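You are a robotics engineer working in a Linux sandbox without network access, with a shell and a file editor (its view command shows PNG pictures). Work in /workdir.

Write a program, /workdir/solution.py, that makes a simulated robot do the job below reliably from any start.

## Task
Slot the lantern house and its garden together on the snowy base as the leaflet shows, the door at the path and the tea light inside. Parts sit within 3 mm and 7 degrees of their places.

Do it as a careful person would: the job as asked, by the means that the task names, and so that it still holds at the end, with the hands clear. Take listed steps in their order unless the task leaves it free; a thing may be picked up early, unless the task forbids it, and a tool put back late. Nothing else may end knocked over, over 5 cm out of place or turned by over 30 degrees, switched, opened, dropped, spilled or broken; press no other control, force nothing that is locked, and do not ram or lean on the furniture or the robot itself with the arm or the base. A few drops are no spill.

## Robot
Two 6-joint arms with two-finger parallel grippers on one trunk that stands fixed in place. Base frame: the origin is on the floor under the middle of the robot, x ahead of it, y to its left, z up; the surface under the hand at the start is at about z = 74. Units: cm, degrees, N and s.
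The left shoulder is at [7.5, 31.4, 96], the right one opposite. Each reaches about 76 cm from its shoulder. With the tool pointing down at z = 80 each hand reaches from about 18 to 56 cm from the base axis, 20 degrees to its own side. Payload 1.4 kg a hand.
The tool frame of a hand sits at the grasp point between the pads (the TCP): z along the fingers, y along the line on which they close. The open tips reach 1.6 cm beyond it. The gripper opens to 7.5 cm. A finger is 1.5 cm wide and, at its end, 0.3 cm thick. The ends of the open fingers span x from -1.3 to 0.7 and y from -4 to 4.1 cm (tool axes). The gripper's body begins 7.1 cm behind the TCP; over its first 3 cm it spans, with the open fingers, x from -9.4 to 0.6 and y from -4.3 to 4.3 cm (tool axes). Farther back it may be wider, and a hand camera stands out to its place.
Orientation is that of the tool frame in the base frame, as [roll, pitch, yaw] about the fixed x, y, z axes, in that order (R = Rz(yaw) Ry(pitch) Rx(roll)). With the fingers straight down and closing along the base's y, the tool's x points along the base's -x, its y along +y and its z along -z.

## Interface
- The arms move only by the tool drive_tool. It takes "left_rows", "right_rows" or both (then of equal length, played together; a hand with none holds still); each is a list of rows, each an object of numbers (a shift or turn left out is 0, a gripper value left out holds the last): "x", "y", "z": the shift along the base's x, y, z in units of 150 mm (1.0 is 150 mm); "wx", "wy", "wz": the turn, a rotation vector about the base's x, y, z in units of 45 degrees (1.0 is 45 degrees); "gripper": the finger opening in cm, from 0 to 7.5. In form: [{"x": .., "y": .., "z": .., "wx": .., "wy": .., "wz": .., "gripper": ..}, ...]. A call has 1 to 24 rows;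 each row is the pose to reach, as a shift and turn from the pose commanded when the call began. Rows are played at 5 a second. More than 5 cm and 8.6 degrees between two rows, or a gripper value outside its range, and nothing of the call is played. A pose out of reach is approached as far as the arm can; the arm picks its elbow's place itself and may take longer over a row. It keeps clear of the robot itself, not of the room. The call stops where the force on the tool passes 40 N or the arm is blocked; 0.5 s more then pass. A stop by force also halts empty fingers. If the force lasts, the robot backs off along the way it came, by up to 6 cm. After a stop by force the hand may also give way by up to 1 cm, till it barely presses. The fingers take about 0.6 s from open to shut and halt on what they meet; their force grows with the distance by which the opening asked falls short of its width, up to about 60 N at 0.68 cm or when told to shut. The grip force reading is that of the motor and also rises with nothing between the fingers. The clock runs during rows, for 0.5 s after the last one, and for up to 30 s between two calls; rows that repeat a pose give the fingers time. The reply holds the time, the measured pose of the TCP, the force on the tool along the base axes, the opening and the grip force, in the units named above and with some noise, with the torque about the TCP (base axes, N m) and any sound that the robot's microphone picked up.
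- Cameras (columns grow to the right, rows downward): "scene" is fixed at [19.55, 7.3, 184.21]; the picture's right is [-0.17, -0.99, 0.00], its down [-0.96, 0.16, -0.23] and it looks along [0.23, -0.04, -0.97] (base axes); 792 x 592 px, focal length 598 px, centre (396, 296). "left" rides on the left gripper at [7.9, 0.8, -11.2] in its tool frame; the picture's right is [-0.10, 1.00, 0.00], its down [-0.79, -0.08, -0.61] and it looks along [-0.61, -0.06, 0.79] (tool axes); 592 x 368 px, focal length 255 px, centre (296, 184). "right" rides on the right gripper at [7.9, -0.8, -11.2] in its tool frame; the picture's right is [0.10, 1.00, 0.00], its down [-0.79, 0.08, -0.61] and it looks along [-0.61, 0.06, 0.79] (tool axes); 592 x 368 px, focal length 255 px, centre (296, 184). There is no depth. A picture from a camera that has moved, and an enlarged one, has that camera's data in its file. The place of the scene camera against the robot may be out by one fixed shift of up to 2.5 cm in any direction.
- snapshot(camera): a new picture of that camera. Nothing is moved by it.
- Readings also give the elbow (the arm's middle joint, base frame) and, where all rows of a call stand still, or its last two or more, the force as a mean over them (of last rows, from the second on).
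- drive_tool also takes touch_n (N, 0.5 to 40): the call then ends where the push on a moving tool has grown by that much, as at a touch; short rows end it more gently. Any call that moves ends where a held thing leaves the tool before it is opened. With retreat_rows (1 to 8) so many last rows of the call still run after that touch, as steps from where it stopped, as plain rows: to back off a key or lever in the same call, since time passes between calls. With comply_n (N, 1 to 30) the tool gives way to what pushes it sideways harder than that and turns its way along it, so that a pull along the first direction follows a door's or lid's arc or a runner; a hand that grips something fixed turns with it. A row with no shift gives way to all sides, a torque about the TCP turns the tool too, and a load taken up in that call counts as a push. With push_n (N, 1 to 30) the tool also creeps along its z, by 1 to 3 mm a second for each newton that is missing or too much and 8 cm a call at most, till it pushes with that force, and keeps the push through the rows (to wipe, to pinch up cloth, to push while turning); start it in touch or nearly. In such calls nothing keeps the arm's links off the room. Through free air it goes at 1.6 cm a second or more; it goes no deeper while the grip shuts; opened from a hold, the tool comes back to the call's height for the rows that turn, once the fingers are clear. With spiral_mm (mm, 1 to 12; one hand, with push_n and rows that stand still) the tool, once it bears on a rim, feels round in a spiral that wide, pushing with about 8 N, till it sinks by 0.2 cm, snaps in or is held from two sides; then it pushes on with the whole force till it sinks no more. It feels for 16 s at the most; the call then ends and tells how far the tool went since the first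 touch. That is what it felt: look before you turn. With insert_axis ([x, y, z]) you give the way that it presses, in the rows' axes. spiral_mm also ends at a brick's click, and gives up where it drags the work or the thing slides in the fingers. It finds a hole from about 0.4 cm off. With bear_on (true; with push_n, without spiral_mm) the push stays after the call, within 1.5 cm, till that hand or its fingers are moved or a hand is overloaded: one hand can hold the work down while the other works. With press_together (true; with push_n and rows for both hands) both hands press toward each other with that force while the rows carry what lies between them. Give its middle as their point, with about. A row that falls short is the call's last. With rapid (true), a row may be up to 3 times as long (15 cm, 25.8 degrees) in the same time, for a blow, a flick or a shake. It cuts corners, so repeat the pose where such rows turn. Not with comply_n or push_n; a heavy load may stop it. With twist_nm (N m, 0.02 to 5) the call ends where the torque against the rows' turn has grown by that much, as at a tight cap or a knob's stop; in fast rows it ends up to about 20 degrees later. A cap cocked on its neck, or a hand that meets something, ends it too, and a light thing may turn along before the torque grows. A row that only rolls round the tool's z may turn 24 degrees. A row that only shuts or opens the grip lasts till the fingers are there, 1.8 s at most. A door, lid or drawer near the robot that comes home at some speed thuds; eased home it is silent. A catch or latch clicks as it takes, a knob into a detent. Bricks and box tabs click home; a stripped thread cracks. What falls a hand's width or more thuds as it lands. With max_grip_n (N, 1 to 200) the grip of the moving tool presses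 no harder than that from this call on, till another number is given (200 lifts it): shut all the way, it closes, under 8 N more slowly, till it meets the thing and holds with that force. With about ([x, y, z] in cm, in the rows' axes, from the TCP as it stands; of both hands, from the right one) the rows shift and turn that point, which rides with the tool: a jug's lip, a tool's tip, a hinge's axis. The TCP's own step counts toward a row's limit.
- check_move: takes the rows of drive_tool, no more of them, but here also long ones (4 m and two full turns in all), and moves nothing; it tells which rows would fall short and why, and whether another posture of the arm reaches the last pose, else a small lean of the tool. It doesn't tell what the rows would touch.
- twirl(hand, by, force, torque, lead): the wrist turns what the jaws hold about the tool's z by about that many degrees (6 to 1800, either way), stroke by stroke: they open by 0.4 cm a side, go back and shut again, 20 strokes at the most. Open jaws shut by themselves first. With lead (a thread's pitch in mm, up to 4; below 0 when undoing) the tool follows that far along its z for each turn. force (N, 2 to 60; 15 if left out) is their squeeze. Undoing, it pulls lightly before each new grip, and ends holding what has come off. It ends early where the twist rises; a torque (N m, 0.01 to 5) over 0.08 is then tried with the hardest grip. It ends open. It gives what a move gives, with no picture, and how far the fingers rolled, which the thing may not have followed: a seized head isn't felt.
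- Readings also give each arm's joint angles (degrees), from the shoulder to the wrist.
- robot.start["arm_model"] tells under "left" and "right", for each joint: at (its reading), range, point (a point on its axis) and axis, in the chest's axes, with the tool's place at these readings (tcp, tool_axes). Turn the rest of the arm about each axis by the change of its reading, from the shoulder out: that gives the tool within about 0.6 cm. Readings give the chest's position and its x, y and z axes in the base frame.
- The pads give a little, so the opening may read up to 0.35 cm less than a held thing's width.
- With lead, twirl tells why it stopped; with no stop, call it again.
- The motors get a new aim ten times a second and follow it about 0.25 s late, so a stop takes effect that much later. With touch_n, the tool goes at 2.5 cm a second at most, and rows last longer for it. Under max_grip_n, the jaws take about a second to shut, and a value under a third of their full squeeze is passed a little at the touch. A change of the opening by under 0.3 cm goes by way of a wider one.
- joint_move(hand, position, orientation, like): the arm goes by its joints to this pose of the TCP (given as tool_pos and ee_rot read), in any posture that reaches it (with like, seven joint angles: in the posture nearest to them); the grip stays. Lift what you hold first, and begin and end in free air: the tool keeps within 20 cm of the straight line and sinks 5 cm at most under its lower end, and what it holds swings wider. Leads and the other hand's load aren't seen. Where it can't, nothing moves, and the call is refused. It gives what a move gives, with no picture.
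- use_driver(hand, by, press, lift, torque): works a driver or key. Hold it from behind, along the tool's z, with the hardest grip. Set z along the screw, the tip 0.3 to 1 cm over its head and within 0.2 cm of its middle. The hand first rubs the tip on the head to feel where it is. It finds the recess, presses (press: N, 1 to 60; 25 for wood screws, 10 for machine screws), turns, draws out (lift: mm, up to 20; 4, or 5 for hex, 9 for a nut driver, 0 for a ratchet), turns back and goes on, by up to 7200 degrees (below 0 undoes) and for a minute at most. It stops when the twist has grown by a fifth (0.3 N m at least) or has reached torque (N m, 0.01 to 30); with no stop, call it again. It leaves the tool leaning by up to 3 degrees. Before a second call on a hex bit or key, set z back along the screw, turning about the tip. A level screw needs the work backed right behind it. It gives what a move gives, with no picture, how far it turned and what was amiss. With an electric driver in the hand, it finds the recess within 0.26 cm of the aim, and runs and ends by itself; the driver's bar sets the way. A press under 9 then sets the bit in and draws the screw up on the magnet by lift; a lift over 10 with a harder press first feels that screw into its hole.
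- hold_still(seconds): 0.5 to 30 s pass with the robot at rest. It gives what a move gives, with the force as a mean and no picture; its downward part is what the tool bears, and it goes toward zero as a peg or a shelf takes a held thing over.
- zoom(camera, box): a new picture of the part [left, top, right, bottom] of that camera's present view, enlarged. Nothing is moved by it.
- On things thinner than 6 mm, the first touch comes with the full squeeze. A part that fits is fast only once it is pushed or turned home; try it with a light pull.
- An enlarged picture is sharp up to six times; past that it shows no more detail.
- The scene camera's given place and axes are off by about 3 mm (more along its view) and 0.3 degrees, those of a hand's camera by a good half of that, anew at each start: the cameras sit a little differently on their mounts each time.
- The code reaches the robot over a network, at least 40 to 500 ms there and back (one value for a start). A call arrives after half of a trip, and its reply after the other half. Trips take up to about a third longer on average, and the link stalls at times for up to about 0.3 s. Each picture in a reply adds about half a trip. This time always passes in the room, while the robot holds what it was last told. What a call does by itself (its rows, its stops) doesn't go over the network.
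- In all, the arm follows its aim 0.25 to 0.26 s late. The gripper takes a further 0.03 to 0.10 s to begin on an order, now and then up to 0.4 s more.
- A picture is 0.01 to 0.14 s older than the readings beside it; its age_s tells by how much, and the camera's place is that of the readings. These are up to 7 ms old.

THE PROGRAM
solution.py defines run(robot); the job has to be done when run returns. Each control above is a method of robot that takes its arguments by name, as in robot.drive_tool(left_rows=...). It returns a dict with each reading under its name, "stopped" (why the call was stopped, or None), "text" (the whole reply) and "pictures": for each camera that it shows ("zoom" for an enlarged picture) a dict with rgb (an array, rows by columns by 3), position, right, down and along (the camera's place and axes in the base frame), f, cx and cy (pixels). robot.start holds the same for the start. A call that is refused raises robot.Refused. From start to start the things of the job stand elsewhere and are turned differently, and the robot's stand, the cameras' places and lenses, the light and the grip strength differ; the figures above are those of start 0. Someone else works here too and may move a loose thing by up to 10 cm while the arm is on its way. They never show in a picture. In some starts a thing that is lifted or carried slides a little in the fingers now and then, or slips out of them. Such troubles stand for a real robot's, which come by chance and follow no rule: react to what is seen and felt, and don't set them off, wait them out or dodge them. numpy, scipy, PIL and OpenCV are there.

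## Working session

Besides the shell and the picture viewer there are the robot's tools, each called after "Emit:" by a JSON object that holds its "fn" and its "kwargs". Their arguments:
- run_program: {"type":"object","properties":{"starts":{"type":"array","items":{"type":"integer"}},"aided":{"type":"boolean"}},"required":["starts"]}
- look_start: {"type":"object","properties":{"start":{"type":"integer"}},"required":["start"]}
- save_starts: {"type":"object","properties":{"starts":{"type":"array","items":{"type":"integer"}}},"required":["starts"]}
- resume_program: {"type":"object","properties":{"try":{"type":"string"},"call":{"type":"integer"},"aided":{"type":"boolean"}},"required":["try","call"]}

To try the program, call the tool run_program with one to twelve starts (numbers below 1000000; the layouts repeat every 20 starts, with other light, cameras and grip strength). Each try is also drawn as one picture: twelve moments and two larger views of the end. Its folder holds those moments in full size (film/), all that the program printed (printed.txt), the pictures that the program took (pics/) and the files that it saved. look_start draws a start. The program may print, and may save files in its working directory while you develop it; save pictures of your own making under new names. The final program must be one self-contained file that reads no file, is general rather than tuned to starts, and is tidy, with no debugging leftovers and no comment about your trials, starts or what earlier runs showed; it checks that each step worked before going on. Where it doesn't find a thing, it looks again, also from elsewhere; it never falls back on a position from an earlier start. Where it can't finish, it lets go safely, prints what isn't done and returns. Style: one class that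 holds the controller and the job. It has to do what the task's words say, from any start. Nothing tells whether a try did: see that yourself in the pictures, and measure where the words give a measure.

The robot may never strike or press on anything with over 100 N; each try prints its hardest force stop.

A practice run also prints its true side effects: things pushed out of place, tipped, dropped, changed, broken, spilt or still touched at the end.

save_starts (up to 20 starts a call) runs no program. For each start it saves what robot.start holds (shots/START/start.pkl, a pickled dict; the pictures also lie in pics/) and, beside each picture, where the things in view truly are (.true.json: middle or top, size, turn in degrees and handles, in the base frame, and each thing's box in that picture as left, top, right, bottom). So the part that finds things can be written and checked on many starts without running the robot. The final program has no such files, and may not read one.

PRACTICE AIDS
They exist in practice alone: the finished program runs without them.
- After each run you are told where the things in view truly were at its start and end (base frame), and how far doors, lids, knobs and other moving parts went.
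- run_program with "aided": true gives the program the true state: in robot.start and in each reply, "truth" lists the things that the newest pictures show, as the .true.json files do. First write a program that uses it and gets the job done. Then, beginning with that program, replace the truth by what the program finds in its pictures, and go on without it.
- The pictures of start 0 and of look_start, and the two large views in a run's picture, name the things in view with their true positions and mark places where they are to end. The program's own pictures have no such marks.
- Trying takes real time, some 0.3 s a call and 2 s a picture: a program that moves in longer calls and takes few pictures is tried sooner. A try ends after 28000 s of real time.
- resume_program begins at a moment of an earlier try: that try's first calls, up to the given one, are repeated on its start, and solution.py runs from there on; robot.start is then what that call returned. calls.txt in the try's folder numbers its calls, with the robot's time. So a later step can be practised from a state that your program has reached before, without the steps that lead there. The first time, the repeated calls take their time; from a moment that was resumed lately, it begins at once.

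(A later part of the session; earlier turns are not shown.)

```bash
cd /workdir; cat src/d_job.py src/e_control.py
```

```text
# -------------------------------------------------------------------------------------- the job

GRASP = np.dtype([('pose', float, (4, 4)), ('width', float), ('opening', float), ('cost', float), ('low', bool)])
TILTS = (-10, 0, 10, 20, 30, 40, 47)
ALONG, ACROSS, ALL_ROUND = (0, 180), (90, -90), range(0, 360, 15)
UPRIGHT, FLAT = np.eye(4), turn('x', 90)
FOUND, FITS, MISFITS, SURE_LEAD = 0.65, 0.55, 0.3, 12


def grasps(spots, headings, tilts, width, slack, frame=UPRIGHT, low=False):
    """Tool poses in a part's axes, for spots of the fingertips in the frame, each with a cost.
    In a low grasp the fingertips go on down to what lies under them."""
    return [(frame @ hand_pose(x, y, z, heading, tilt) @ shift(z=-FINGERTIP), width, min(width + slack, 7.5), cost, low)
            for x, y, z, cost in spots for heading in headings for tilt in tilts]


def low_grasps(frame, headings, tilts, width, slack, cost=0.0):
    """With the fingertips' lowest corners just over the frame's origin."""
    return [grasp for heading in headings for tilt in tilts
            for spot in [(0.38 * np.sign(tilt), 0, 0.16 + 0.6 * abs(np.sin(np.radians(tilt))), cost)]
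            for grasp in grasps([spot], [0], [tilt], width, slack, frame @ turn('z', heading), True)]


def plate_grasps(z, *offsets):
    return grasps([(0, 0, z, 0)] + [(side * x, 0, z, 0.5 * x) for x in offsets for side in (1, -1)], ALONG, TILTS, PLY, 1.4)


def pointed_grasps():
    """The fingers must pass beside the other half, or else hold the tip alone."""
    beside = [grasps([(side * (0.98 + 1.6 * np.tan(np.radians(tilt))), 0, 5.0, 0)], [heading], [tilt], PLY, 1.4)
              for side, heading in zip((1, -1), ALONG) for tilt in (0, 10)]
    tip = [grasps([(0, 0, 7.0 + 0.25 * np.sin(np.radians(tilt)), 1)], ALONG, [tilt], PLY, 1.4) for tilt in TILTS[1:]]
    return sum(beside + tip, [])


def rim_grasps(frame, half_x, half_z, angles=(90, 180, 270)):
    """By the faces of a plate whose middle lies at the frame, from its sides and its foot."""
    return [grasp for angle in angles for depth in [(half_x if angle % 180 else half_z) - 1.8]
            for grasp in grasps([(0, 0, depth, 1)], ALONG, (0, 25), PLY, 1.4, frame @ turn('y', angle))]


def edge_grasps(*spans):
    """By the edges of a plate that lies. A span is its middle (x, z), its angle from upright, its width and a cost."""
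    return [grasp for x, z, angle, width, cost in spans for side in ((1, -1) if x else (1,))
            for frame in [inv(FLAT) @ planar(side * x, -z, -PLY / 2, side * angle)]
            for grasp in low_grasps(frame, ALONG, (-20, 0, 20, 38), width, 1.2, cost)]


def light_grasps(tilts):
    """The fingertips stay above the ring."""
    return [grasp for tilt in tilts for sin in [np.sin(np.radians(tilt))]
            for grasp in grasps([(0, 0, 0.7 + 0.45 * abs(sin), 0)], [0], [tilt], 3.6, 2.2, shift(0.4 * sin))]


def chimney_grasps(tilts, sink=0.0):
    return [grasp for headings, width, cost in ((ALONG, 2.6, 0), (ACROSS, 2.2, 0.5)) for heading in headings for tilt in tilts
            for x in [sink * np.sign(tilt)]
            for grasp in grasps([(x, 0, 2.3, cost), (x, 0, 3.35, cost + 1)], [0], [tilt], width, 1.8, turn('z', heading))]


def turned(rows, yaws):
    return [(turn('z', yaw) @ pose, *rest) for yaw in yaws for pose, *rest in rows]


def part(name, model, colours, usual, rescues, rests, tumbles=(), rock=3.0, turns=range(0, 360, 30), twin=None):
    """A thing to be fitted, with its usual grasps and more for when it has fallen. It lies in one of the rests,
    turned any way and rocked by about so many degrees; after a fall it may lean, or lie in one of the tumbles.
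    Turned by its twin angle it looks nearly the same; its lead tells how sure its turn is."""
    item = thing(name, model)
    item.grasps, item.all_grasps = np.rec.array(usual, GRASP), np.rec.array(usual + rescues, GRASP)
    item.all_grasps.cost[len(usual):] += 2
    item.tumbles = [turn(axis, angle) @ rests[0] for axis in 'xy' for angle in (25, -25)] + list(tumbles)
    item.colours, item.rests, item.rock, item.turns, item.twin, item.lead = colours, rests, rock, turns, twin, 0.0
    item.known = item.seen = item.flat = name in RACKS
    item.rack = item.pose = planar(*RACKS[name][:2], 0, RACKS[name][2]) if item.flat else np.eye(4)
    return item


def in_rack(item):
    return item.flat and not item.parent and tilt_of(item.pose) < 20 and norm((item.pose - item.rack)[:3, 3]) < 2


def unsure(item):
    return item.twin and not item.parent and item.lead < SURE_LEAD


def missing(item):
    return item.share < MISFITS and item.amount > 30


def lose(item):
    """Gives up what is known of the item's place, but for a hint where to look."""
    item.pose, item.parent, item.known, item.lead = world(item), None, False, 0.0


def make_plates():
    wall = [RED], plate_grasps(4.6, 1.5), edge_grasps((0, 3.3, 0, 6.6, 0), (1.6, 3.3, 0, 6.6, 0.3), (4.3, 3.8, 0, 5.6, 1))
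    kinds = {'door wall': (wall_shape(True), *wall), 'window wall': (wall_shape(False), *wall),
             'gable': (gable_shape(), [BEIGE], plate_grasps(7.0),
                       edge_grasps((2.2, 2.9, 22.5, 6.3, 0), (0.95, 5.6, -67.5, 6.8, 0.5))),
             'tabbed half': (tabbed_tree_shape(), [GREEN], plate_grasps(5.7),
                             edge_grasps((0, 1.15, 90, 4.8, 0), (0, 3.4, 90, 3.8, 0.5), (0, 5.6, 90, 2.8, 1))),
             'pointed half': (pointed_tree_shape(), [GREEN], pointed_grasps(),
                              edge_grasps((0, 0.15, 90, 4.8, 0.5), (0, 2.4, 90, 3.8, 0), (0, 4.6, 90, 2.8, 1))),
             'snowman': (snowman_shape(), [WHITE, RED, BLACK, WOOD],
                         plate_grasps(4.3) + grasps([(0, 0, 5.45, 3)], ACROSS, TILTS, 1.2, 1.4),
                         edge_grasps((0, 2.05, 90, 3.0, 0), (0, 3.2, 0, 6.4, 1), (0, 4.15, 90, 2.1, 1))),
             'fence': (fence_shape(), [TAN], plate_grasps(2.2, 1.2) + grasps([(0, 0, 2.2, 3)], ACROSS, TILTS, 6.68, 1.4),
                       edge_grasps((0, 2.2, 90, 6.68, 0), (1.8, 1.95, 0, 3.9, 0.5)))}
    steep = [turn('x', 30), turn('x', 30) @ turn('y', 90), turn('x', 30) @ turn('y', -90)]
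    return [part(name, model, colours, usual, edges + rim_grasps(shift(*model.centre), *model.size[::2] / 2), [FLAT], steep, 6)
            for name in RACKS for key, (model, colours, usual, edges) in kinds.items() if name.endswith(key)]


def make_parts():
    crest = [(-0.3, 0, 5.4, 0), (-1.7, 0, 5.4, 0.5), (-3.2, 0, 5.4, 1.5), (3.7, 0, 5.4, 3)]
    crest = (grasps(crest, ALONG, TILTS, PLY, 1.8) + grasps([(-1.6, 0, 5.6, 3)], ACROSS, TILTS, 5.1, 1.6)
             + grasps([(3.73, 0, 5.6, 4)], ACROSS, TILTS, 1.34, 1.4))
    slopes = turned(rim_grasps(shift(0, 3.65, 1.15) @ turn('x', 45), 4.7, 1.45), ALONG)
    slants = chimney_grasps((-105, -90, -75, -60, -50, -44, 52, 62, 75, 90, 105, 120), 0.5)
    return make_plates() + [
        part('base', base_shape(), [WHITE], low_grasps(shift(y=RING_Y), ALL_ROUND, TILTS[1:], 4.3, 2.0), [], [UPRIGHT], rock=0),
        part('roof', roof_shape(), [BROWN], crest, slopes, [UPRIGHT],
             [turn('y', 90), turn('y', -90), turn('x', 125), turn('x', -125)], 4, twin=180),
        part('chimney', chimney_shape(), [RED], chimney_grasps(TILTS) + slants,
             chimney_grasps((-140, 140, 180)) + chimney_grasps((-40, 40, 47, 52), -0.5),
             [UPRIGHT, turn('x', 88.5), turn('y', 88.5)], [turn('x', 180)], twin=90),
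        part('tea light', light_shape(), [WHITE], turned(light_grasps((-35, -20, *TILTS, 60, 72)), ALL_ROUND),
             turned(light_grasps((-120, -60, 100, 135, 170)), ALL_ROUND), [UPRIGHT],
             [turn('z', yaw) @ turn('x', angle) for yaw in ALL_ROUND[::2] for angle in (90, 133)], 10, [0])]


def step(name, seat, turns, entry, supports=(), on='base'):
    """A part's seat, the turns that leave it the same, and the height over it at which the joint begins."""
    seats = (seat[..., None, :, :] @ turn('z', np.array(turns))).reshape(-1, 4, 4)
    return Record(name=name, seats=seats, entry=entry, supports=supports, on=on)


def slot(name):
    return shift(*SLOTS[name][:2], -1)


WALLS, GABLES = ('door wall', 'window wall'), ('first gable', 'second gable')
ROOF_SEAT = shift(0, RING_Y, 9.2 - ROOF_INSIDE)
STEPS = [step('tea light', shift(y=RING_Y), ALL_ROUND, 0.5),
         step('door wall', slot('door wall'), ALONG, 1.0),
         step('window wall', slot('window wall'), ALONG, 1.0),
         step('first gable', shift(-3.6, RING_Y), ACROSS, 5.6, WALLS),
         step('second gable', shift(3.6, RING_Y), ACROSS, 5.6, WALLS),
         step('roof', ROOF_SEAT, [0], 1.5, GABLES),
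         step('chimney', shift(CHIMNEY_X, 0, ROOF_RIDGE - 1.2), ALONG, 2.0, on='roof'),
         step('first tabbed half', slot('left'), ALONG, 1.0),
         step('second tabbed half', slot('right'), ALONG, 1.0),
         step('first pointed half', raised(slot('left'), 1), ACROSS, 6.8, ['first tabbed half']),
         step('second pointed half', raised(slot('right'), 1), ACROSS, 6.8, ['second tabbed half']),
         step('snowman', slot('snowman'), [0], 1.0),
         step('fence', slot('fence'), ALONG, 1.0)]
STEP_OF = {each.name: each for each in STEPS}

# ------------------------------------------------------------------------------- the controller

# What is unknown of each arm: its joints' zeros, their passing play, and the pose of its shoulder.
JOINT_ZEROS, JOINT_PLAY = [1.5, 1.0, 1.5, 3.5, 2.0, 2.0], [0.12, 0.12, 0.18, 0.25, 0.25, 0.15]
SHOULDER_POSE, STAND_POSE, JITTER = [1.2, 0.4, 0.6, 0.4, 0.9, 0.1], [20, 20, 10], np.repeat([0.03, 0.08], 3)
# Hand poses in the robot's frame, for the left side: x, y, z, heading, tilt.
PARK, AGAINST_WALL = (23, 47, 100, 0, 5), (30, 47, 102, 0, 30)
OUTLOOKS = [(26, 22, 100, -25, 0), (42, 20, 100, -10, 10), (30, 20, 99, -70, 0), (36, 12, 98, 45, 10)]
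WATCH_POSTS = np.array([(x, y, 98) for x in (22, 30, 38, 46) for y in (2, 14, 26, 38, 50)])
MEETING_PLACE = (26, -8, 89), (40, 8, 97)
GRIP_FORCE, FULL_FORCE, TOUCH, LET_GO, WIDE = 35, 200, 7, 1.1, 2.2
NO_WAY, PATIENCE = 1e3, 18
FUMBLES = [(0, 0), (0, 0), (0, 0.12), (0, -0.12), (0.12, 0), (-0.12, 0)]


def cheapest(costs, count):
    """The indices of up to so many of the least costs that are possible at all."""
    return np.argsort(costs)[:min((costs < NO_WAY).sum(), count)]


def cheaper(way, other):
    return other if other.cost < way.cost else way


def lowest(bodies):
    """The height of the lowest point of the bodies, each a shape with a series of poses."""
    return np.min([apply(poses, model.corners)[..., 2].min(1) for model, poses in bodies], 0)


class Builder:
    """Holds the robot, what is known of the things around it, and the job."""

    def __init__(self, robot):
        self.robot, self.reply = robot, robot.start
        self.errors = np.r_[-ARM_REACH, np.zeros(38)]
        self.doubt = np.diag(np.square(STAND_POSE + 2 * (JOINT_ZEROS + JOINT_PLAY + SHOULDER_POSE)))
        self.board, self.trunk = thing('board', board_shape()), thing('trunk', trunk_shape())
        self.leaflet = thing('leaflet', leaflet_shape(), shift(20, 0, TABLE_Z))
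        self.parts = {item.name: item for item in make_parts()}
        self.base, self.base_placed = self.parts['base'], False
        self.arms = [self.make_arm(hand, 3 + 18 * i) for i, hand in enumerate(SIDE)]
        self.frames = {**self.parts, 'board': self.board}
        self.update_arms()

    def make_arm(self, hand, first):
        tool = thing(hand + ' hand', hand_shape())
        mount = inv(self.reading(hand)) @ camera_pose(self.reply['pictures'][hand])
        return Record(hand=hand, first=first, tool=tool, mount=mount, camera=thing('camera', None, mount, tool),
                      fingers=[thing('finger', finger_shape(side), parent=tool) for side in (1, -1)],
                      command=self.reading(hand), read=self.reading(hand), skew=np.eye(4), gap=0.0, parked=False,
                      load=None, width=0.0, origin=None)

    # ---- where the hands truly are

    def reading(self, hand):
        pose = shift(*self.reply[hand + '_tool_pos'])
        pose[:3, :3] = Rotation.from_euler('xyz', self.reply[hand + '_ee_rot'], degrees=True).as_matrix()
        return pose

    @staticmethod
    def arm_errors(arm, errors):
        """The true place of the arm's foot, and what is to be added to its joint readings."""
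        own = errors[..., arm.first:arm.first + 18]
        shoulder = shift(SHOULDER_X, SIDE[arm.hand] * SHOULDER_Y, SHOULDER_Z)
        stand = planar(errors[..., 0], errors[..., 1], -BOARD_OVER_FLOOR, errors[..., 2])
        return stand @ shoulder @ from_vector(own[..., 12:]) @ inv(shoulder), own[..., :6] + own[..., 6:12]

    def true_pose(self, arm, joints, errors=None):
        foot, offsets = self.arm_errors(arm, self.errors if errors is None else errors)
        return foot @ forward(arm.hand, joints + offsets)

    def joints_for(self, arm, poses):
        foot, offsets = self.arm_errors(arm, self.errors)
        return inverse(arm.hand, inv(foot) @ poses, JOINT_LOW[2] + 1 + offsets[2]) - offsets

    def within_limits(self, arm, poses):
        return self.joints_for(arm, poses).clip(JOINT_LOW + 1, JOINT_HIGH - 1)

    def aim(self, arm):
        return self.true_pose(arm, inverse(arm.hand, arm.command))

    def update_arms(self):
        self.trunk.pose = planar(*self.errors[:2], -BOARD_OVER_FLOOR, self.errors[2])
        for arm in self.arms:
            arm.gap = self.reply[arm.hand + '_finger_gap']
            arm.tool.pose = self.true_pose(arm, inverse(arm.hand, arm.read))
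            for finger, side in zip(arm.fingers, (1, -1)):
                finger.pose = shift(y=side * arm.gap / 2)

    def sensitivity(self, arm):
        """The predicted pose of the hand and its derivative by the errors."""
        steps = np.vstack([np.zeros(39), np.eye(39) * 0.01])
        poses = self.true_pose(arm, inverse(arm.hand, arm.read), self.errors + steps)
        return poses[0], to_vector(inv(poses[0]) @ poses[1:]).T / 0.01

    def hand_doubt(self, arm):
        slope = self.sensitivity(arm)[1]
        return slope @ self.doubt @ slope.T + np.diag(JITTER ** 2)

    def learn(self, arm, covariance):
        """Corrects the arm's errors by the pose in which the hand has just been seen (a Kalman step)."""
        before = self.errors
        for _ in range(4):
            (predicted, slope), expected = self.sensitivity(arm), self.hand_doubt(arm)
            miss = to_vector(inv(predicted) @ arm.tool.pose) + slope @ (self.errors - before)
            gain = self.doubt @ slope.T @ np.linalg.inv(expected)
            self.errors = before + gain @ miss
        self.doubt = self.doubt - gain @ (expected - covariance) @ gain.T

    def forget_play(self, arm, distance):
        play, keep = np.arange(arm.first + 6, arm.first + 12), np.ones(39)
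        keep[play] = np.exp(-0.1 - distance / 12)
        self.errors, self.doubt = self.errors * keep, self.doubt * np.outer(keep, keep)
< truncated lines 274-377 >
...apart(end, poses)[0] for gap, end in zip(gaps[[0, -1]], ends)], 0)
            best = max(best, ((gaps - np.minimum(need, 1.8)).min(), corners), key=lambda trial: trial[0])
            if best[0] > -0.3:
                break
        if best[0] < -1.5:
            raise InterruptedError(f'the {arm.hand} hand has no free way')
        for before, corner in zip(best[1], best[1][1:]):
            if abs(corner - before).max() > 0.3:
                self.swing(arm, corner)

    @staticmethod
    def own_side(arm, place):
        """Joint angles for a place of the left hand, or for its mirror image."""
        x, y, z, heading, tilt = place
        return inverse(arm.hand, hand_pose(x, SIDE[arm.hand] * y, z, SIDE[arm.hand] * heading, tilt))

    def park(self, arm):
        if not arm.parked:
            self.travel(arm, self.true_pose(arm, self.own_side(arm, PARK)), alone=False)
            arm.parked = True

    # ---- looking

    def close_up(self, arm, view, points):
        box = zoom_box(view, points)
        return make_view(self.robot.zoom(camera=arm.hand, box=box)['pictures']['zoom'], arm.camera)

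    def picture(self, arm):
        picture = self.robot.snapshot(camera=arm.hand)['pictures'][arm.hand]
        arm.read = camera_pose(picture) @ inv(arm.mount)
        arm.skew = inv(self.reading(arm.hand)) @ arm.read
        self.update_arms()
        return make_view(picture, arm.camera)

    def fit_camera(self, arm):
        """Finds how the camera sits on the hand, from the outline of the fingers."""
        self.set_fingers(arm, 7.5)
        wide = self.picture(arm)
        views = [wide, self.close_up(arm, wide, apply(arm.tool.pose, [(0, -5, 1.6), (0, 5, 1.6)]))]
        things, free = [arm.tool] + arm.fingers, freedom(arm.camera, [0.25] * 3 + [0.2] * 3)
        search(wide, things, arm.fingers, free, 1000)
        refine(views, things, arm.fingers, [free], (8, 4, 3))

    def loose_things(self):
        return [item for item in self.found() if not item.parent and not in_rack(item)]

    def freedom_of(self, item, factor=1):
        """The ways in which the fingers, a slot or the ground leave the item free."""
        holder = self.holder(item)
        if holder:
            by_edges = item.flat and holder.width > PLY
            spread = [0.1, 0.1, 0.1, 1.5, 1.5, 1.5] if by_edges else [0.1, 0, 0.1, 0.15, 1.5, 0.15]
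            return freedom(item, factor * np.array(spread), holder.tool.pose @ shift(z=1.2))
        if item is self.base:
            return upright_freedom(item, 0.2 * factor, 0, 0, 0.7 * factor)
        if item.flat and item.parent or in_rack(item):
            return freedom(item, factor * np.array([0.06, 0, 0.12 if item.parent else 0, 1.0, 0.8, 0.5]))
        return upright_freedom(item, 0.2 * factor, 0 if item.parent else 0.1 * factor, 1.5 * factor, 2.0 * factor)

    def register(self, arm, view, loose):
        """Fits the hand and the loose things to a wide view. Returns the hand's freedom, or None if nothing fits.
        Where there is nothing to see, an arm that is well known goes by its readings."""
        things, wanted, doubt = self.things(), self.landmarks(), self.hand_doubt(arm)
        hand, vagueness = freedom(arm.tool, doubt), np.sqrt(np.trace(doubt[3:, 3:]))
        freedoms = [hand] + [self.freedom_of(item) for item in loose]
        if vagueness > 3:
            fit_board(view, hand)
        starts = [(free.item, free.item.pose) for free in freedoms]
        for attempt in range(6 if vagueness > 3 else 3):
            if attempt or vagueness > 0.8:
                spread = np.linalg.inv(np.linalg.inv(doubt * 4 ** attempt) + np.diag(np.repeat([1.5, 2.5], 3) ** -2))
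                search(view, things, wanted, freedom(arm.tool, spread), 3000)
            hand.covariance = refine([view], things, wanted, freedoms, (8, 4))[:6, :6]
            agreed, amount = np.sum([(item.share * item.amount, item.amount) for item in wanted if item is not arm.load], 0)
            if agreed > 25 and max(agreed / amount, self.board.share - 0.08) > (0.62 if vagueness > 1.5 else 0.5):
                return hand
            if amount < 40 and vagueness < 1:
                return hand
            for item, pose in starts:
                item.pose = pose
        self.update_arms()
        return None

    def look(self, arm, loose, points=None):
        """Takes a picture, and a close-up of the points, and fits the hand's pose and the loose things' to them.
        Returns the wide view, or None if it shows too little that is known."""
        view = self.picture(arm)
        hand = self.register(arm, view, [item for item in loose if points is None or not item.parent])
        if hand is None:
            return None
        if points is not None:
            things, wanted = self.things(), self.landmarks()
            views, view.enlarged = [view, self.close_up(arm, view, points)], np.array(zoom_box(view, points))
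            hand.covariance = refine(views, things, wanted, [hand] + [self.freedom_of(item) for item in loose])[:6, :6]
            for item in loose:
                if item.share < 0.65 and item.amount > 20 and not edge_on(view, item):
                    self.look_harder(views, item)
            view.enlarged = None
        self.learn(arm, hand.covariance)
        return view

    def look_harder(self, views, item):
        """Tries whether the item fits better a little way off."""
        best = (evidence(item) + 0.15 * item.amount, item.pose, item.share, item.amount)
        start = item.pose
        for factor in (3, 7):
            item.pose = start
            search(views[-1], self.things(), [item], self.freedom_of(item, factor), 1000)
            refine(views, self.things(), [item], [self.freedom_of(item, 2)])
            if item.share > FITS:
                best = max(best, (evidence(item), item.pose, item.share, item.amount), key=lambda fit: fit[0])
        _, item.pose, item.share, item.amount = best

    def check(self, arm, loose, points):
        """A close look that must find the first of the loose things in place."""
        if self.look(arm, loose, points) is None:
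            raise InterruptedError(f'the {arm.hand} camera did not find its bearings')
        if missing(loose[0]) and not self.holder(loose[0]):
            lose(loose[0])
            raise InterruptedError(f'the {loose[0].name} is not where it was')

    def vantage(self, arm, item, pose):
        """The hand pose from which the camera best sees the face of the item at this pose."""
        points, busy = apply(pose, item.shape.skin[::4]), self.other(arm)
        spots = apply(self.trunk.pose, WATCH_POSTS * (1, SIDE[arm.hand], 1))
        wrist = apply(inv(self.trunk.pose) @ busy.tool.pose, [(0, 0, 0), (-4, 0, -20), (8, 0, -12)])
        aside = SIDE[arm.hand] * (apply(inv(self.trunk.pose), spots)[:, None, 1] - wrist[:, 1])
        spots = spots[aside.min(1) > min(16, aside.min(1).max() - 1)]
        ways = points.mean(0) - spots
        headings = np.degrees(np.arctan2(ways[:, 1], ways[:, 0]))[:, None] + np.repeat([-30, -15, 0, 15, 30], 5)
        posts = hand_pose(*spots.T[..., None], headings, np.tile([0, 10, 20, 32, 45], 5))
        seen = apply(inv(posts @ arm.camera.pose), points.mean(0)[None])[..., 0, :]
        off_centre = norm((seen[..., :2] / seen[..., 2:] - (0, -0.38)) / (0.8, 0.25), axis=-1)
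        costs = self.reach_cost(arm, posts, 0) / 20 + off_centre ** 4 / 20
        screens, best = [each for each in self.obstacles(arm) if each is not item], []
        for post, cost in zip(posts[np.arange(len(posts)), costs.argmin(1)], costs.min(1)):
            view = Record(camera=thing('camera', pose=post @ arm.camera.pose), f=1.0, centre=np.zeros(2))
            way = points.mean(0) - view.camera.pose[:3, 3]
            free = cast(view, screens, project(view, points))[0] > apply(inv(view.camera.pose), points)[:, 2] - 0.3
            facing = min(abs(way @ pose[:3, 1]) / norm(way), 0.6) if item.flat or item.twin == 180 else 0.6
            best.append((free.mean() * facing - norm(way) / 300 - cost, post))
        return max(best, key=lambda trial: trial[0])[1]

    def watch(self, arm, item, pose):
        """Brings this hand to where it sees the item at this pose."""
        self.travel(arm, self.vantage(arm, item, pose), alone=False)
        self.clear_view(arm)

    def clear_view(self, arm):
        if not arm.load and arm.gap < 7:
            self.set_fingers(arm, 7.5)

    def on_table(self, points):
        before_leaflet = apply(inv(self.leaflet.pose), points)
        return inside(points, TABLE) & ((before_leaflet[:, 0] < 0.5) | (abs(before_leaflet[:, 1]) > 21))

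    def over_base(self, points):
        return (abs(apply(inv(world(self.base)), points)[:, :2]) < self.base.shape.high[:2]).all(1) & self.base.known

    def on_sight_line(self, view, item, spot, rest):
        """The item in a rest and in all its turns, on the base or the ground, where the camera sees it at the spot."""
        pixel, lain = project(view, spot[None]), resting(item.shape, rest)
        height = apply(lain, [item.shape.centre])[0, 2]
        floor = BASE_HEIGHT if self.over_base(on_level(view, pixel, BASE_HEIGHT + height))[0] else ground(spot)
        return list(planar(*on_level(view, pixel, floor + height)[0, :2], floor, np.array(item.turns)) @ lain)

    def find_again(self, arm, view, item):
        """Tries whether a lost thing is where it was, in its rack or in its seat."""
        last = item.pose
        seats = [(each.seats[0], self.frames[each.on]) for each in STEPS if each.name == item.name]
        for item.pose, item.parent in [(last, None)] + [(item.rack, None)] * item.flat + seats:
            item.known = True
            if present(item) and inside(project(view, [middle(item)])[0], np.outer((0, 1), view.size), 15):
                if self.look(arm, [item], corners_of(item)) and item.share > FOUND and item.amount > 45:
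                    return
        item.pose, item.parent, item.known = last, None, False

    def detect(self, arm, view, item):
        """Searches the present view for a thing whose place is not known."""
        others, last = self.things(), item.pose
        spots, areas = sightings(view, others, item, [each for each in others if not among(each, self.landmarks())])
        nearness = 1 / (1 + item.seen * (norm(spots - middle(item), axis=1) / 12) ** 2)
        spots = spots[np.argsort(-areas * nearness)]
        for spot in spots[self.on_table(spots)][:3]:
            views = [view]
            if item is not self.base:
                views.append(self.close_up(arm, view, spot + 0.8 * max(item.shape.size) * AROUND))
            for rests, rise, rock in [(item.rests, 0.2, item.rock), (item.rests + item.tumbles, 0.6, 12)][:1 + item.seen]:
                poses = [pose for rest in rests for pose in self.on_sight_line(view, item, spot, rest)]
                recognise(views, others + [item], item, poses, rise, rock * (item is not self.base))
                if item.share > FOUND and item.amount > 45:
                    item.known = item.seen = True
                    return
        item.pose = last

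    def level_base(self):
        self.base.pose = planar(*self.base.pose[:2, 3], BASE_HEIGHT, yaw_of(self.base.pose))

    def review(self, step):
        """Judges whether the part was last seen in its place; if so, it rides on what carries it from now on."""
        item, on = self.parts[step.name], self.frames[step.on]
        pose, centre = inv(world(on)) @ world(item), [item.shape.centre]
        offset = norm(apply(step.seats, centre)[:, 0] - apply(pose, centre), axis=1)
        angle = apart(step.seats, pose)[1] if len(item.turns) > 1 else tilt_of(pose)
        item.pose, item.parent = (pose, on) if ((offset < 0.42) & (angle < 6.5)).any() else (world(item), None)
        if missing(item):
            lose(item)

    def take_stock(self, arm, view):
        """Gives up things that are no longer where they were, and searches the view for those that aren't known."""
        for item in self.parts.values():
            walled_in = item.name == 'tea light' and item.parent
            if present(item) and item.share < MISFITS and item.amount > 12 and not (walled_in or self.holder(item)):
                if self.look(arm, [item], corners_of(item)) and missing(item):
                    lose(item)
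        for item in self.parts.values():
            if not item.known:
                if item.seen:
                    self.find_again(arm, view, item)
                if not item.known:
                    self.detect(arm, view, item)
                if item.known and item is self.base:
                    self.level_base()
                    self.base_placed = False
                elif item.known and self.base.known:
                    self.review(STEP_OF[item.name])
            if item.known and unsure(item) and item.amount > 12:
                compare_twin(self.close_up(arm, view, corners_of(item)), self.things(), item)

    def outlooks(self):
        """Arms with poses to look from: toward where things were lost, and then over the whole table."""
        for item in self.parts.values():
            side = np.sign((inv(self.trunk.pose) @ world(item))[1, 3])
            for arm in sorted(self.arms, key=lambda each: -side * SIDE[each.hand]):
                if item.seen and not item.known:
                    self.park(self.other(arm))
                    yield arm, self.vantage(arm, item, lying(item, middle(item), 0, item.rests[0]))
        for place in OUTLOOKS:
            for arm in self.arms:
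                aside = RANDOM.uniform(-1, 1, 5) * (3, 5, 1, 12, 4) * self.base_placed
                yield arm, self.true_pose(arm, self.own_side(arm, place + aside))

    def survey(self, least=2):
        """Looks over the table from at least so many places, and on till every part has been found."""
        for count, (arm, pose) in enumerate(self.outlooks(), 1):
            self.travel(arm, pose)
            self.clear_view(arm)
            view = self.look(arm, self.loose_things())
            if view is None:
                self.doubt[:3, :3] += np.diag([2.0, 2.0, 3.0]) ** 2
                continue
            if evidence(self.leaflet) < 8:
                search(view, self.things(), [self.leaflet], freedom(self.leaflet, [2.5, 4, 0, 0, 0, 8]), 2000)
                refine([view], self.things(), [self.leaflet], [freedom(self.leaflet, [1, 1, 0, 0, 0, 2])])
            self.take_stock(arm, view)
            if count >= least and all(item.known and not unsure(item) for item in self.parts.values()):
                return

    def get_ready(self):
        """Spreads the arms, and finds how the cameras sit."""
        for arm in self.arms:
            self.swing(arm, np.r_[self.own_side(arm, PARK)[0], inverse(arm.hand, arm.command)[1:]])
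        for arm in self.arms:
            self.swing(arm, self.own_side(arm, AGAINST_WALL))
            self.fit_camera(arm)
```

```bash
cd /workdir; sed -n 110,222p src/e_control.py
```

```text
    def forget_play(self, arm, distance):
        play, keep = np.arange(arm.first + 6, arm.first + 12), np.ones(39)
        keep[play] = np.exp(-0.1 - distance / 12)
        self.errors, self.doubt = self.errors * keep, self.doubt * np.outer(keep, keep)
        self.doubt[play, play] += (1 - keep[play] ** 2) * np.square(JOINT_PLAY)

    # ---- moving

    def call(self, arm, rows, **options):
        self.reply = self.robot.drive_tool(**{arm.hand + '_rows': rows}, **options)
        for each in self.arms:
            each.read = self.reading(each.hand) @ each.skew
        self.update_arms()
        return self.reply['stopped']

    def command_after(self, arm, goal, stopped):
        """The pose from which the next call's rows will count."""
        reached = self.reading(arm.hand)
        if "row's line" in stopped:
            line = between(arm.command, goal, np.linspace(0, 1, 400))
            return line[apart(line, reached)[0].argmin()]
        return reached if stopped or 'out of reach' in self.reply['text'] else goal

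    def play(self, arm, joints, **options):
        """Drives through these joint angles, at least one row each. Returns why it stopped, if it did."""
        commands = rows_through(arm.hand, np.vstack([inverse(arm.hand, arm.command), joints]))
        self.forget_play(arm, apart(arm.command, commands[-1])[0])
        arm.parked = False
        for chunk in np.array_split(commands, (len(commands) + 23) // 24):
            steps = np.c_[(chunk - arm.command)[:, :3, 3] / 15, to_vector(chunk @ inv(arm.command))[:, 3:] / 45]
            stopped = self.call(arm, [dict(zip(('x', 'y', 'z', 'wx', 'wy', 'wz'), row)) for row in steps.tolist()], **options)
            arm.command = self.command_after(arm, chunk[-1], stopped or '')
            if arm.load and (arm.gap < max(arm.width - 0.7, 0.08) or 'left the tool' in (stopped or '')):
                item, arm.load = arm.load, None
                lose(item)
                raise InterruptedError(f'the {item.name} slipped out of the fingers')
            if stopped:
                return stopped
        return None

    def move(self, arm, goal, step=1.0, **options):
        """Goes straight to a true pose, by that many cm a row."""
        start = self.aim(arm)
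        return self.play(arm, self.within_limits(arm, between(start, goal, row_shares(start, goal, step, 3 * step))), **options)

    def swing(self, arm, joints):
        """Goes in the joints to these angles; it starts and ends gently, as the links would swing on."""
        start = inverse(arm.hand, arm.command)
        rows = np.arange(len(rows_through(arm.hand, [start, joints])) + 3)
        way = np.cumsum(np.minimum(np.minimum(rows + 1, rows[::-1] + 0.5), 3))
        stopped = self.play(arm, start + np.outer(way / way[-1], joints - start))
        if stopped and apart(arm.read, forward(arm.hand, joints))[0] > 2.5:
            raise InterruptedError(f'the {arm.hand} arm was stopped on its way')

    def set_fingers(self, arm, opening, force=GRIP_FORCE):
        return self.call(arm, [{'gripper': float(min(opening, 7.5))}], max_grip_n=force)

    def other(self, arm):
        return self.arms[arm is self.arms[0]]

    def holder(self, item):
        return next((arm for arm in self.arms if arm.load is item), None)

    def found(self):
        return [item for item in self.parts.values() if present(item)]

    def landmarks(self):
        return self.found() + [self.board]

    def things(self):
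        hands = [piece for arm in self.arms for piece in [arm.tool] + arm.fingers]
        return hands + self.landmarks() + [self.leaflet, self.trunk]

    def obstacles(self, arm):
        return [item for item in self.things() if not rides_on(item, arm.tool)]

    @staticmethod
    def room(bodies, others):
        """The least gap between the bodies and the others or the table."""
        gaps = [clearance(model, poses, other.shape, world(other)) for model, poses in bodies for other in others]
        return np.min(gaps + [lowest(bodies) - TABLE_Z], 0)

    @staticmethod
    def hand_bodies(arm, poses, gap):
        return [(arm.tool.shape, poses)] + [(finger.shape, poses @ shift(y=side * gap / 2))
                                            for finger, side in zip(arm.fingers, (1, -1))]

    def moving_bodies(self, arm, poses):
        load = [(arm.load.shape, poses @ arm.load.pose)] if arm.load else []
        return self.hand_bodies(arm, poses, arm.gap) + load

    def travel(self, arm, goal, alone=True):
        """Takes the hand over everything in the way to a true pose, or as near to it as the arm reaches."""
        if alone:
            self.park(self.other(arm))
        ends = np.array([self.aim(arm), self.true_pose(arm, self.within_limits(arm, goal))])
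        heights = lowest(self.moving_bodies(arm, ends))
        near = norm(ends[0, :2, 3] - ends[1, :2, 3]) < 7 and apart(*ends)[1] < 20
        best = (-np.inf, None)
        for ahead, level in product((0, 9), (0, 10.5, 14.5, 18, 22)[0 if near else 1:]):
            over = self.within_limits(arm, raised(ends, np.maximum(level - heights, 0)))
            bypass = self.within_limits(arm, shift(ahead) @ self.true_pose(arm, over.mean(0)))
            corners = np.array([inverse(arm.hand, arm.command), over[0], bypass if ahead else over[0], over[1],
                                self.within_limits(arm, goal)])
            poses = self.true_pose(arm, np.vstack([np.linspace(a, b, count) for a, b, count
                                                   in zip(corners, corners[1:], (8, 20 if ahead else 1, 30, 8))]))
            gaps = self.room(self.moving_bodies(arm, poses), self.obstacles(arm))
            need = np.min([gap + 0.15 * apart(end, poses)[0] for gap, end in zip(gaps[[0, -1]], ends)], 0)
            best = max(best, ((gaps - np.minimum(need, 1.8)).min(), corners), key=lambda trial: trial[0])
            if best[0] > -0.3:
                break
        if best[0] < -1.5:
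```

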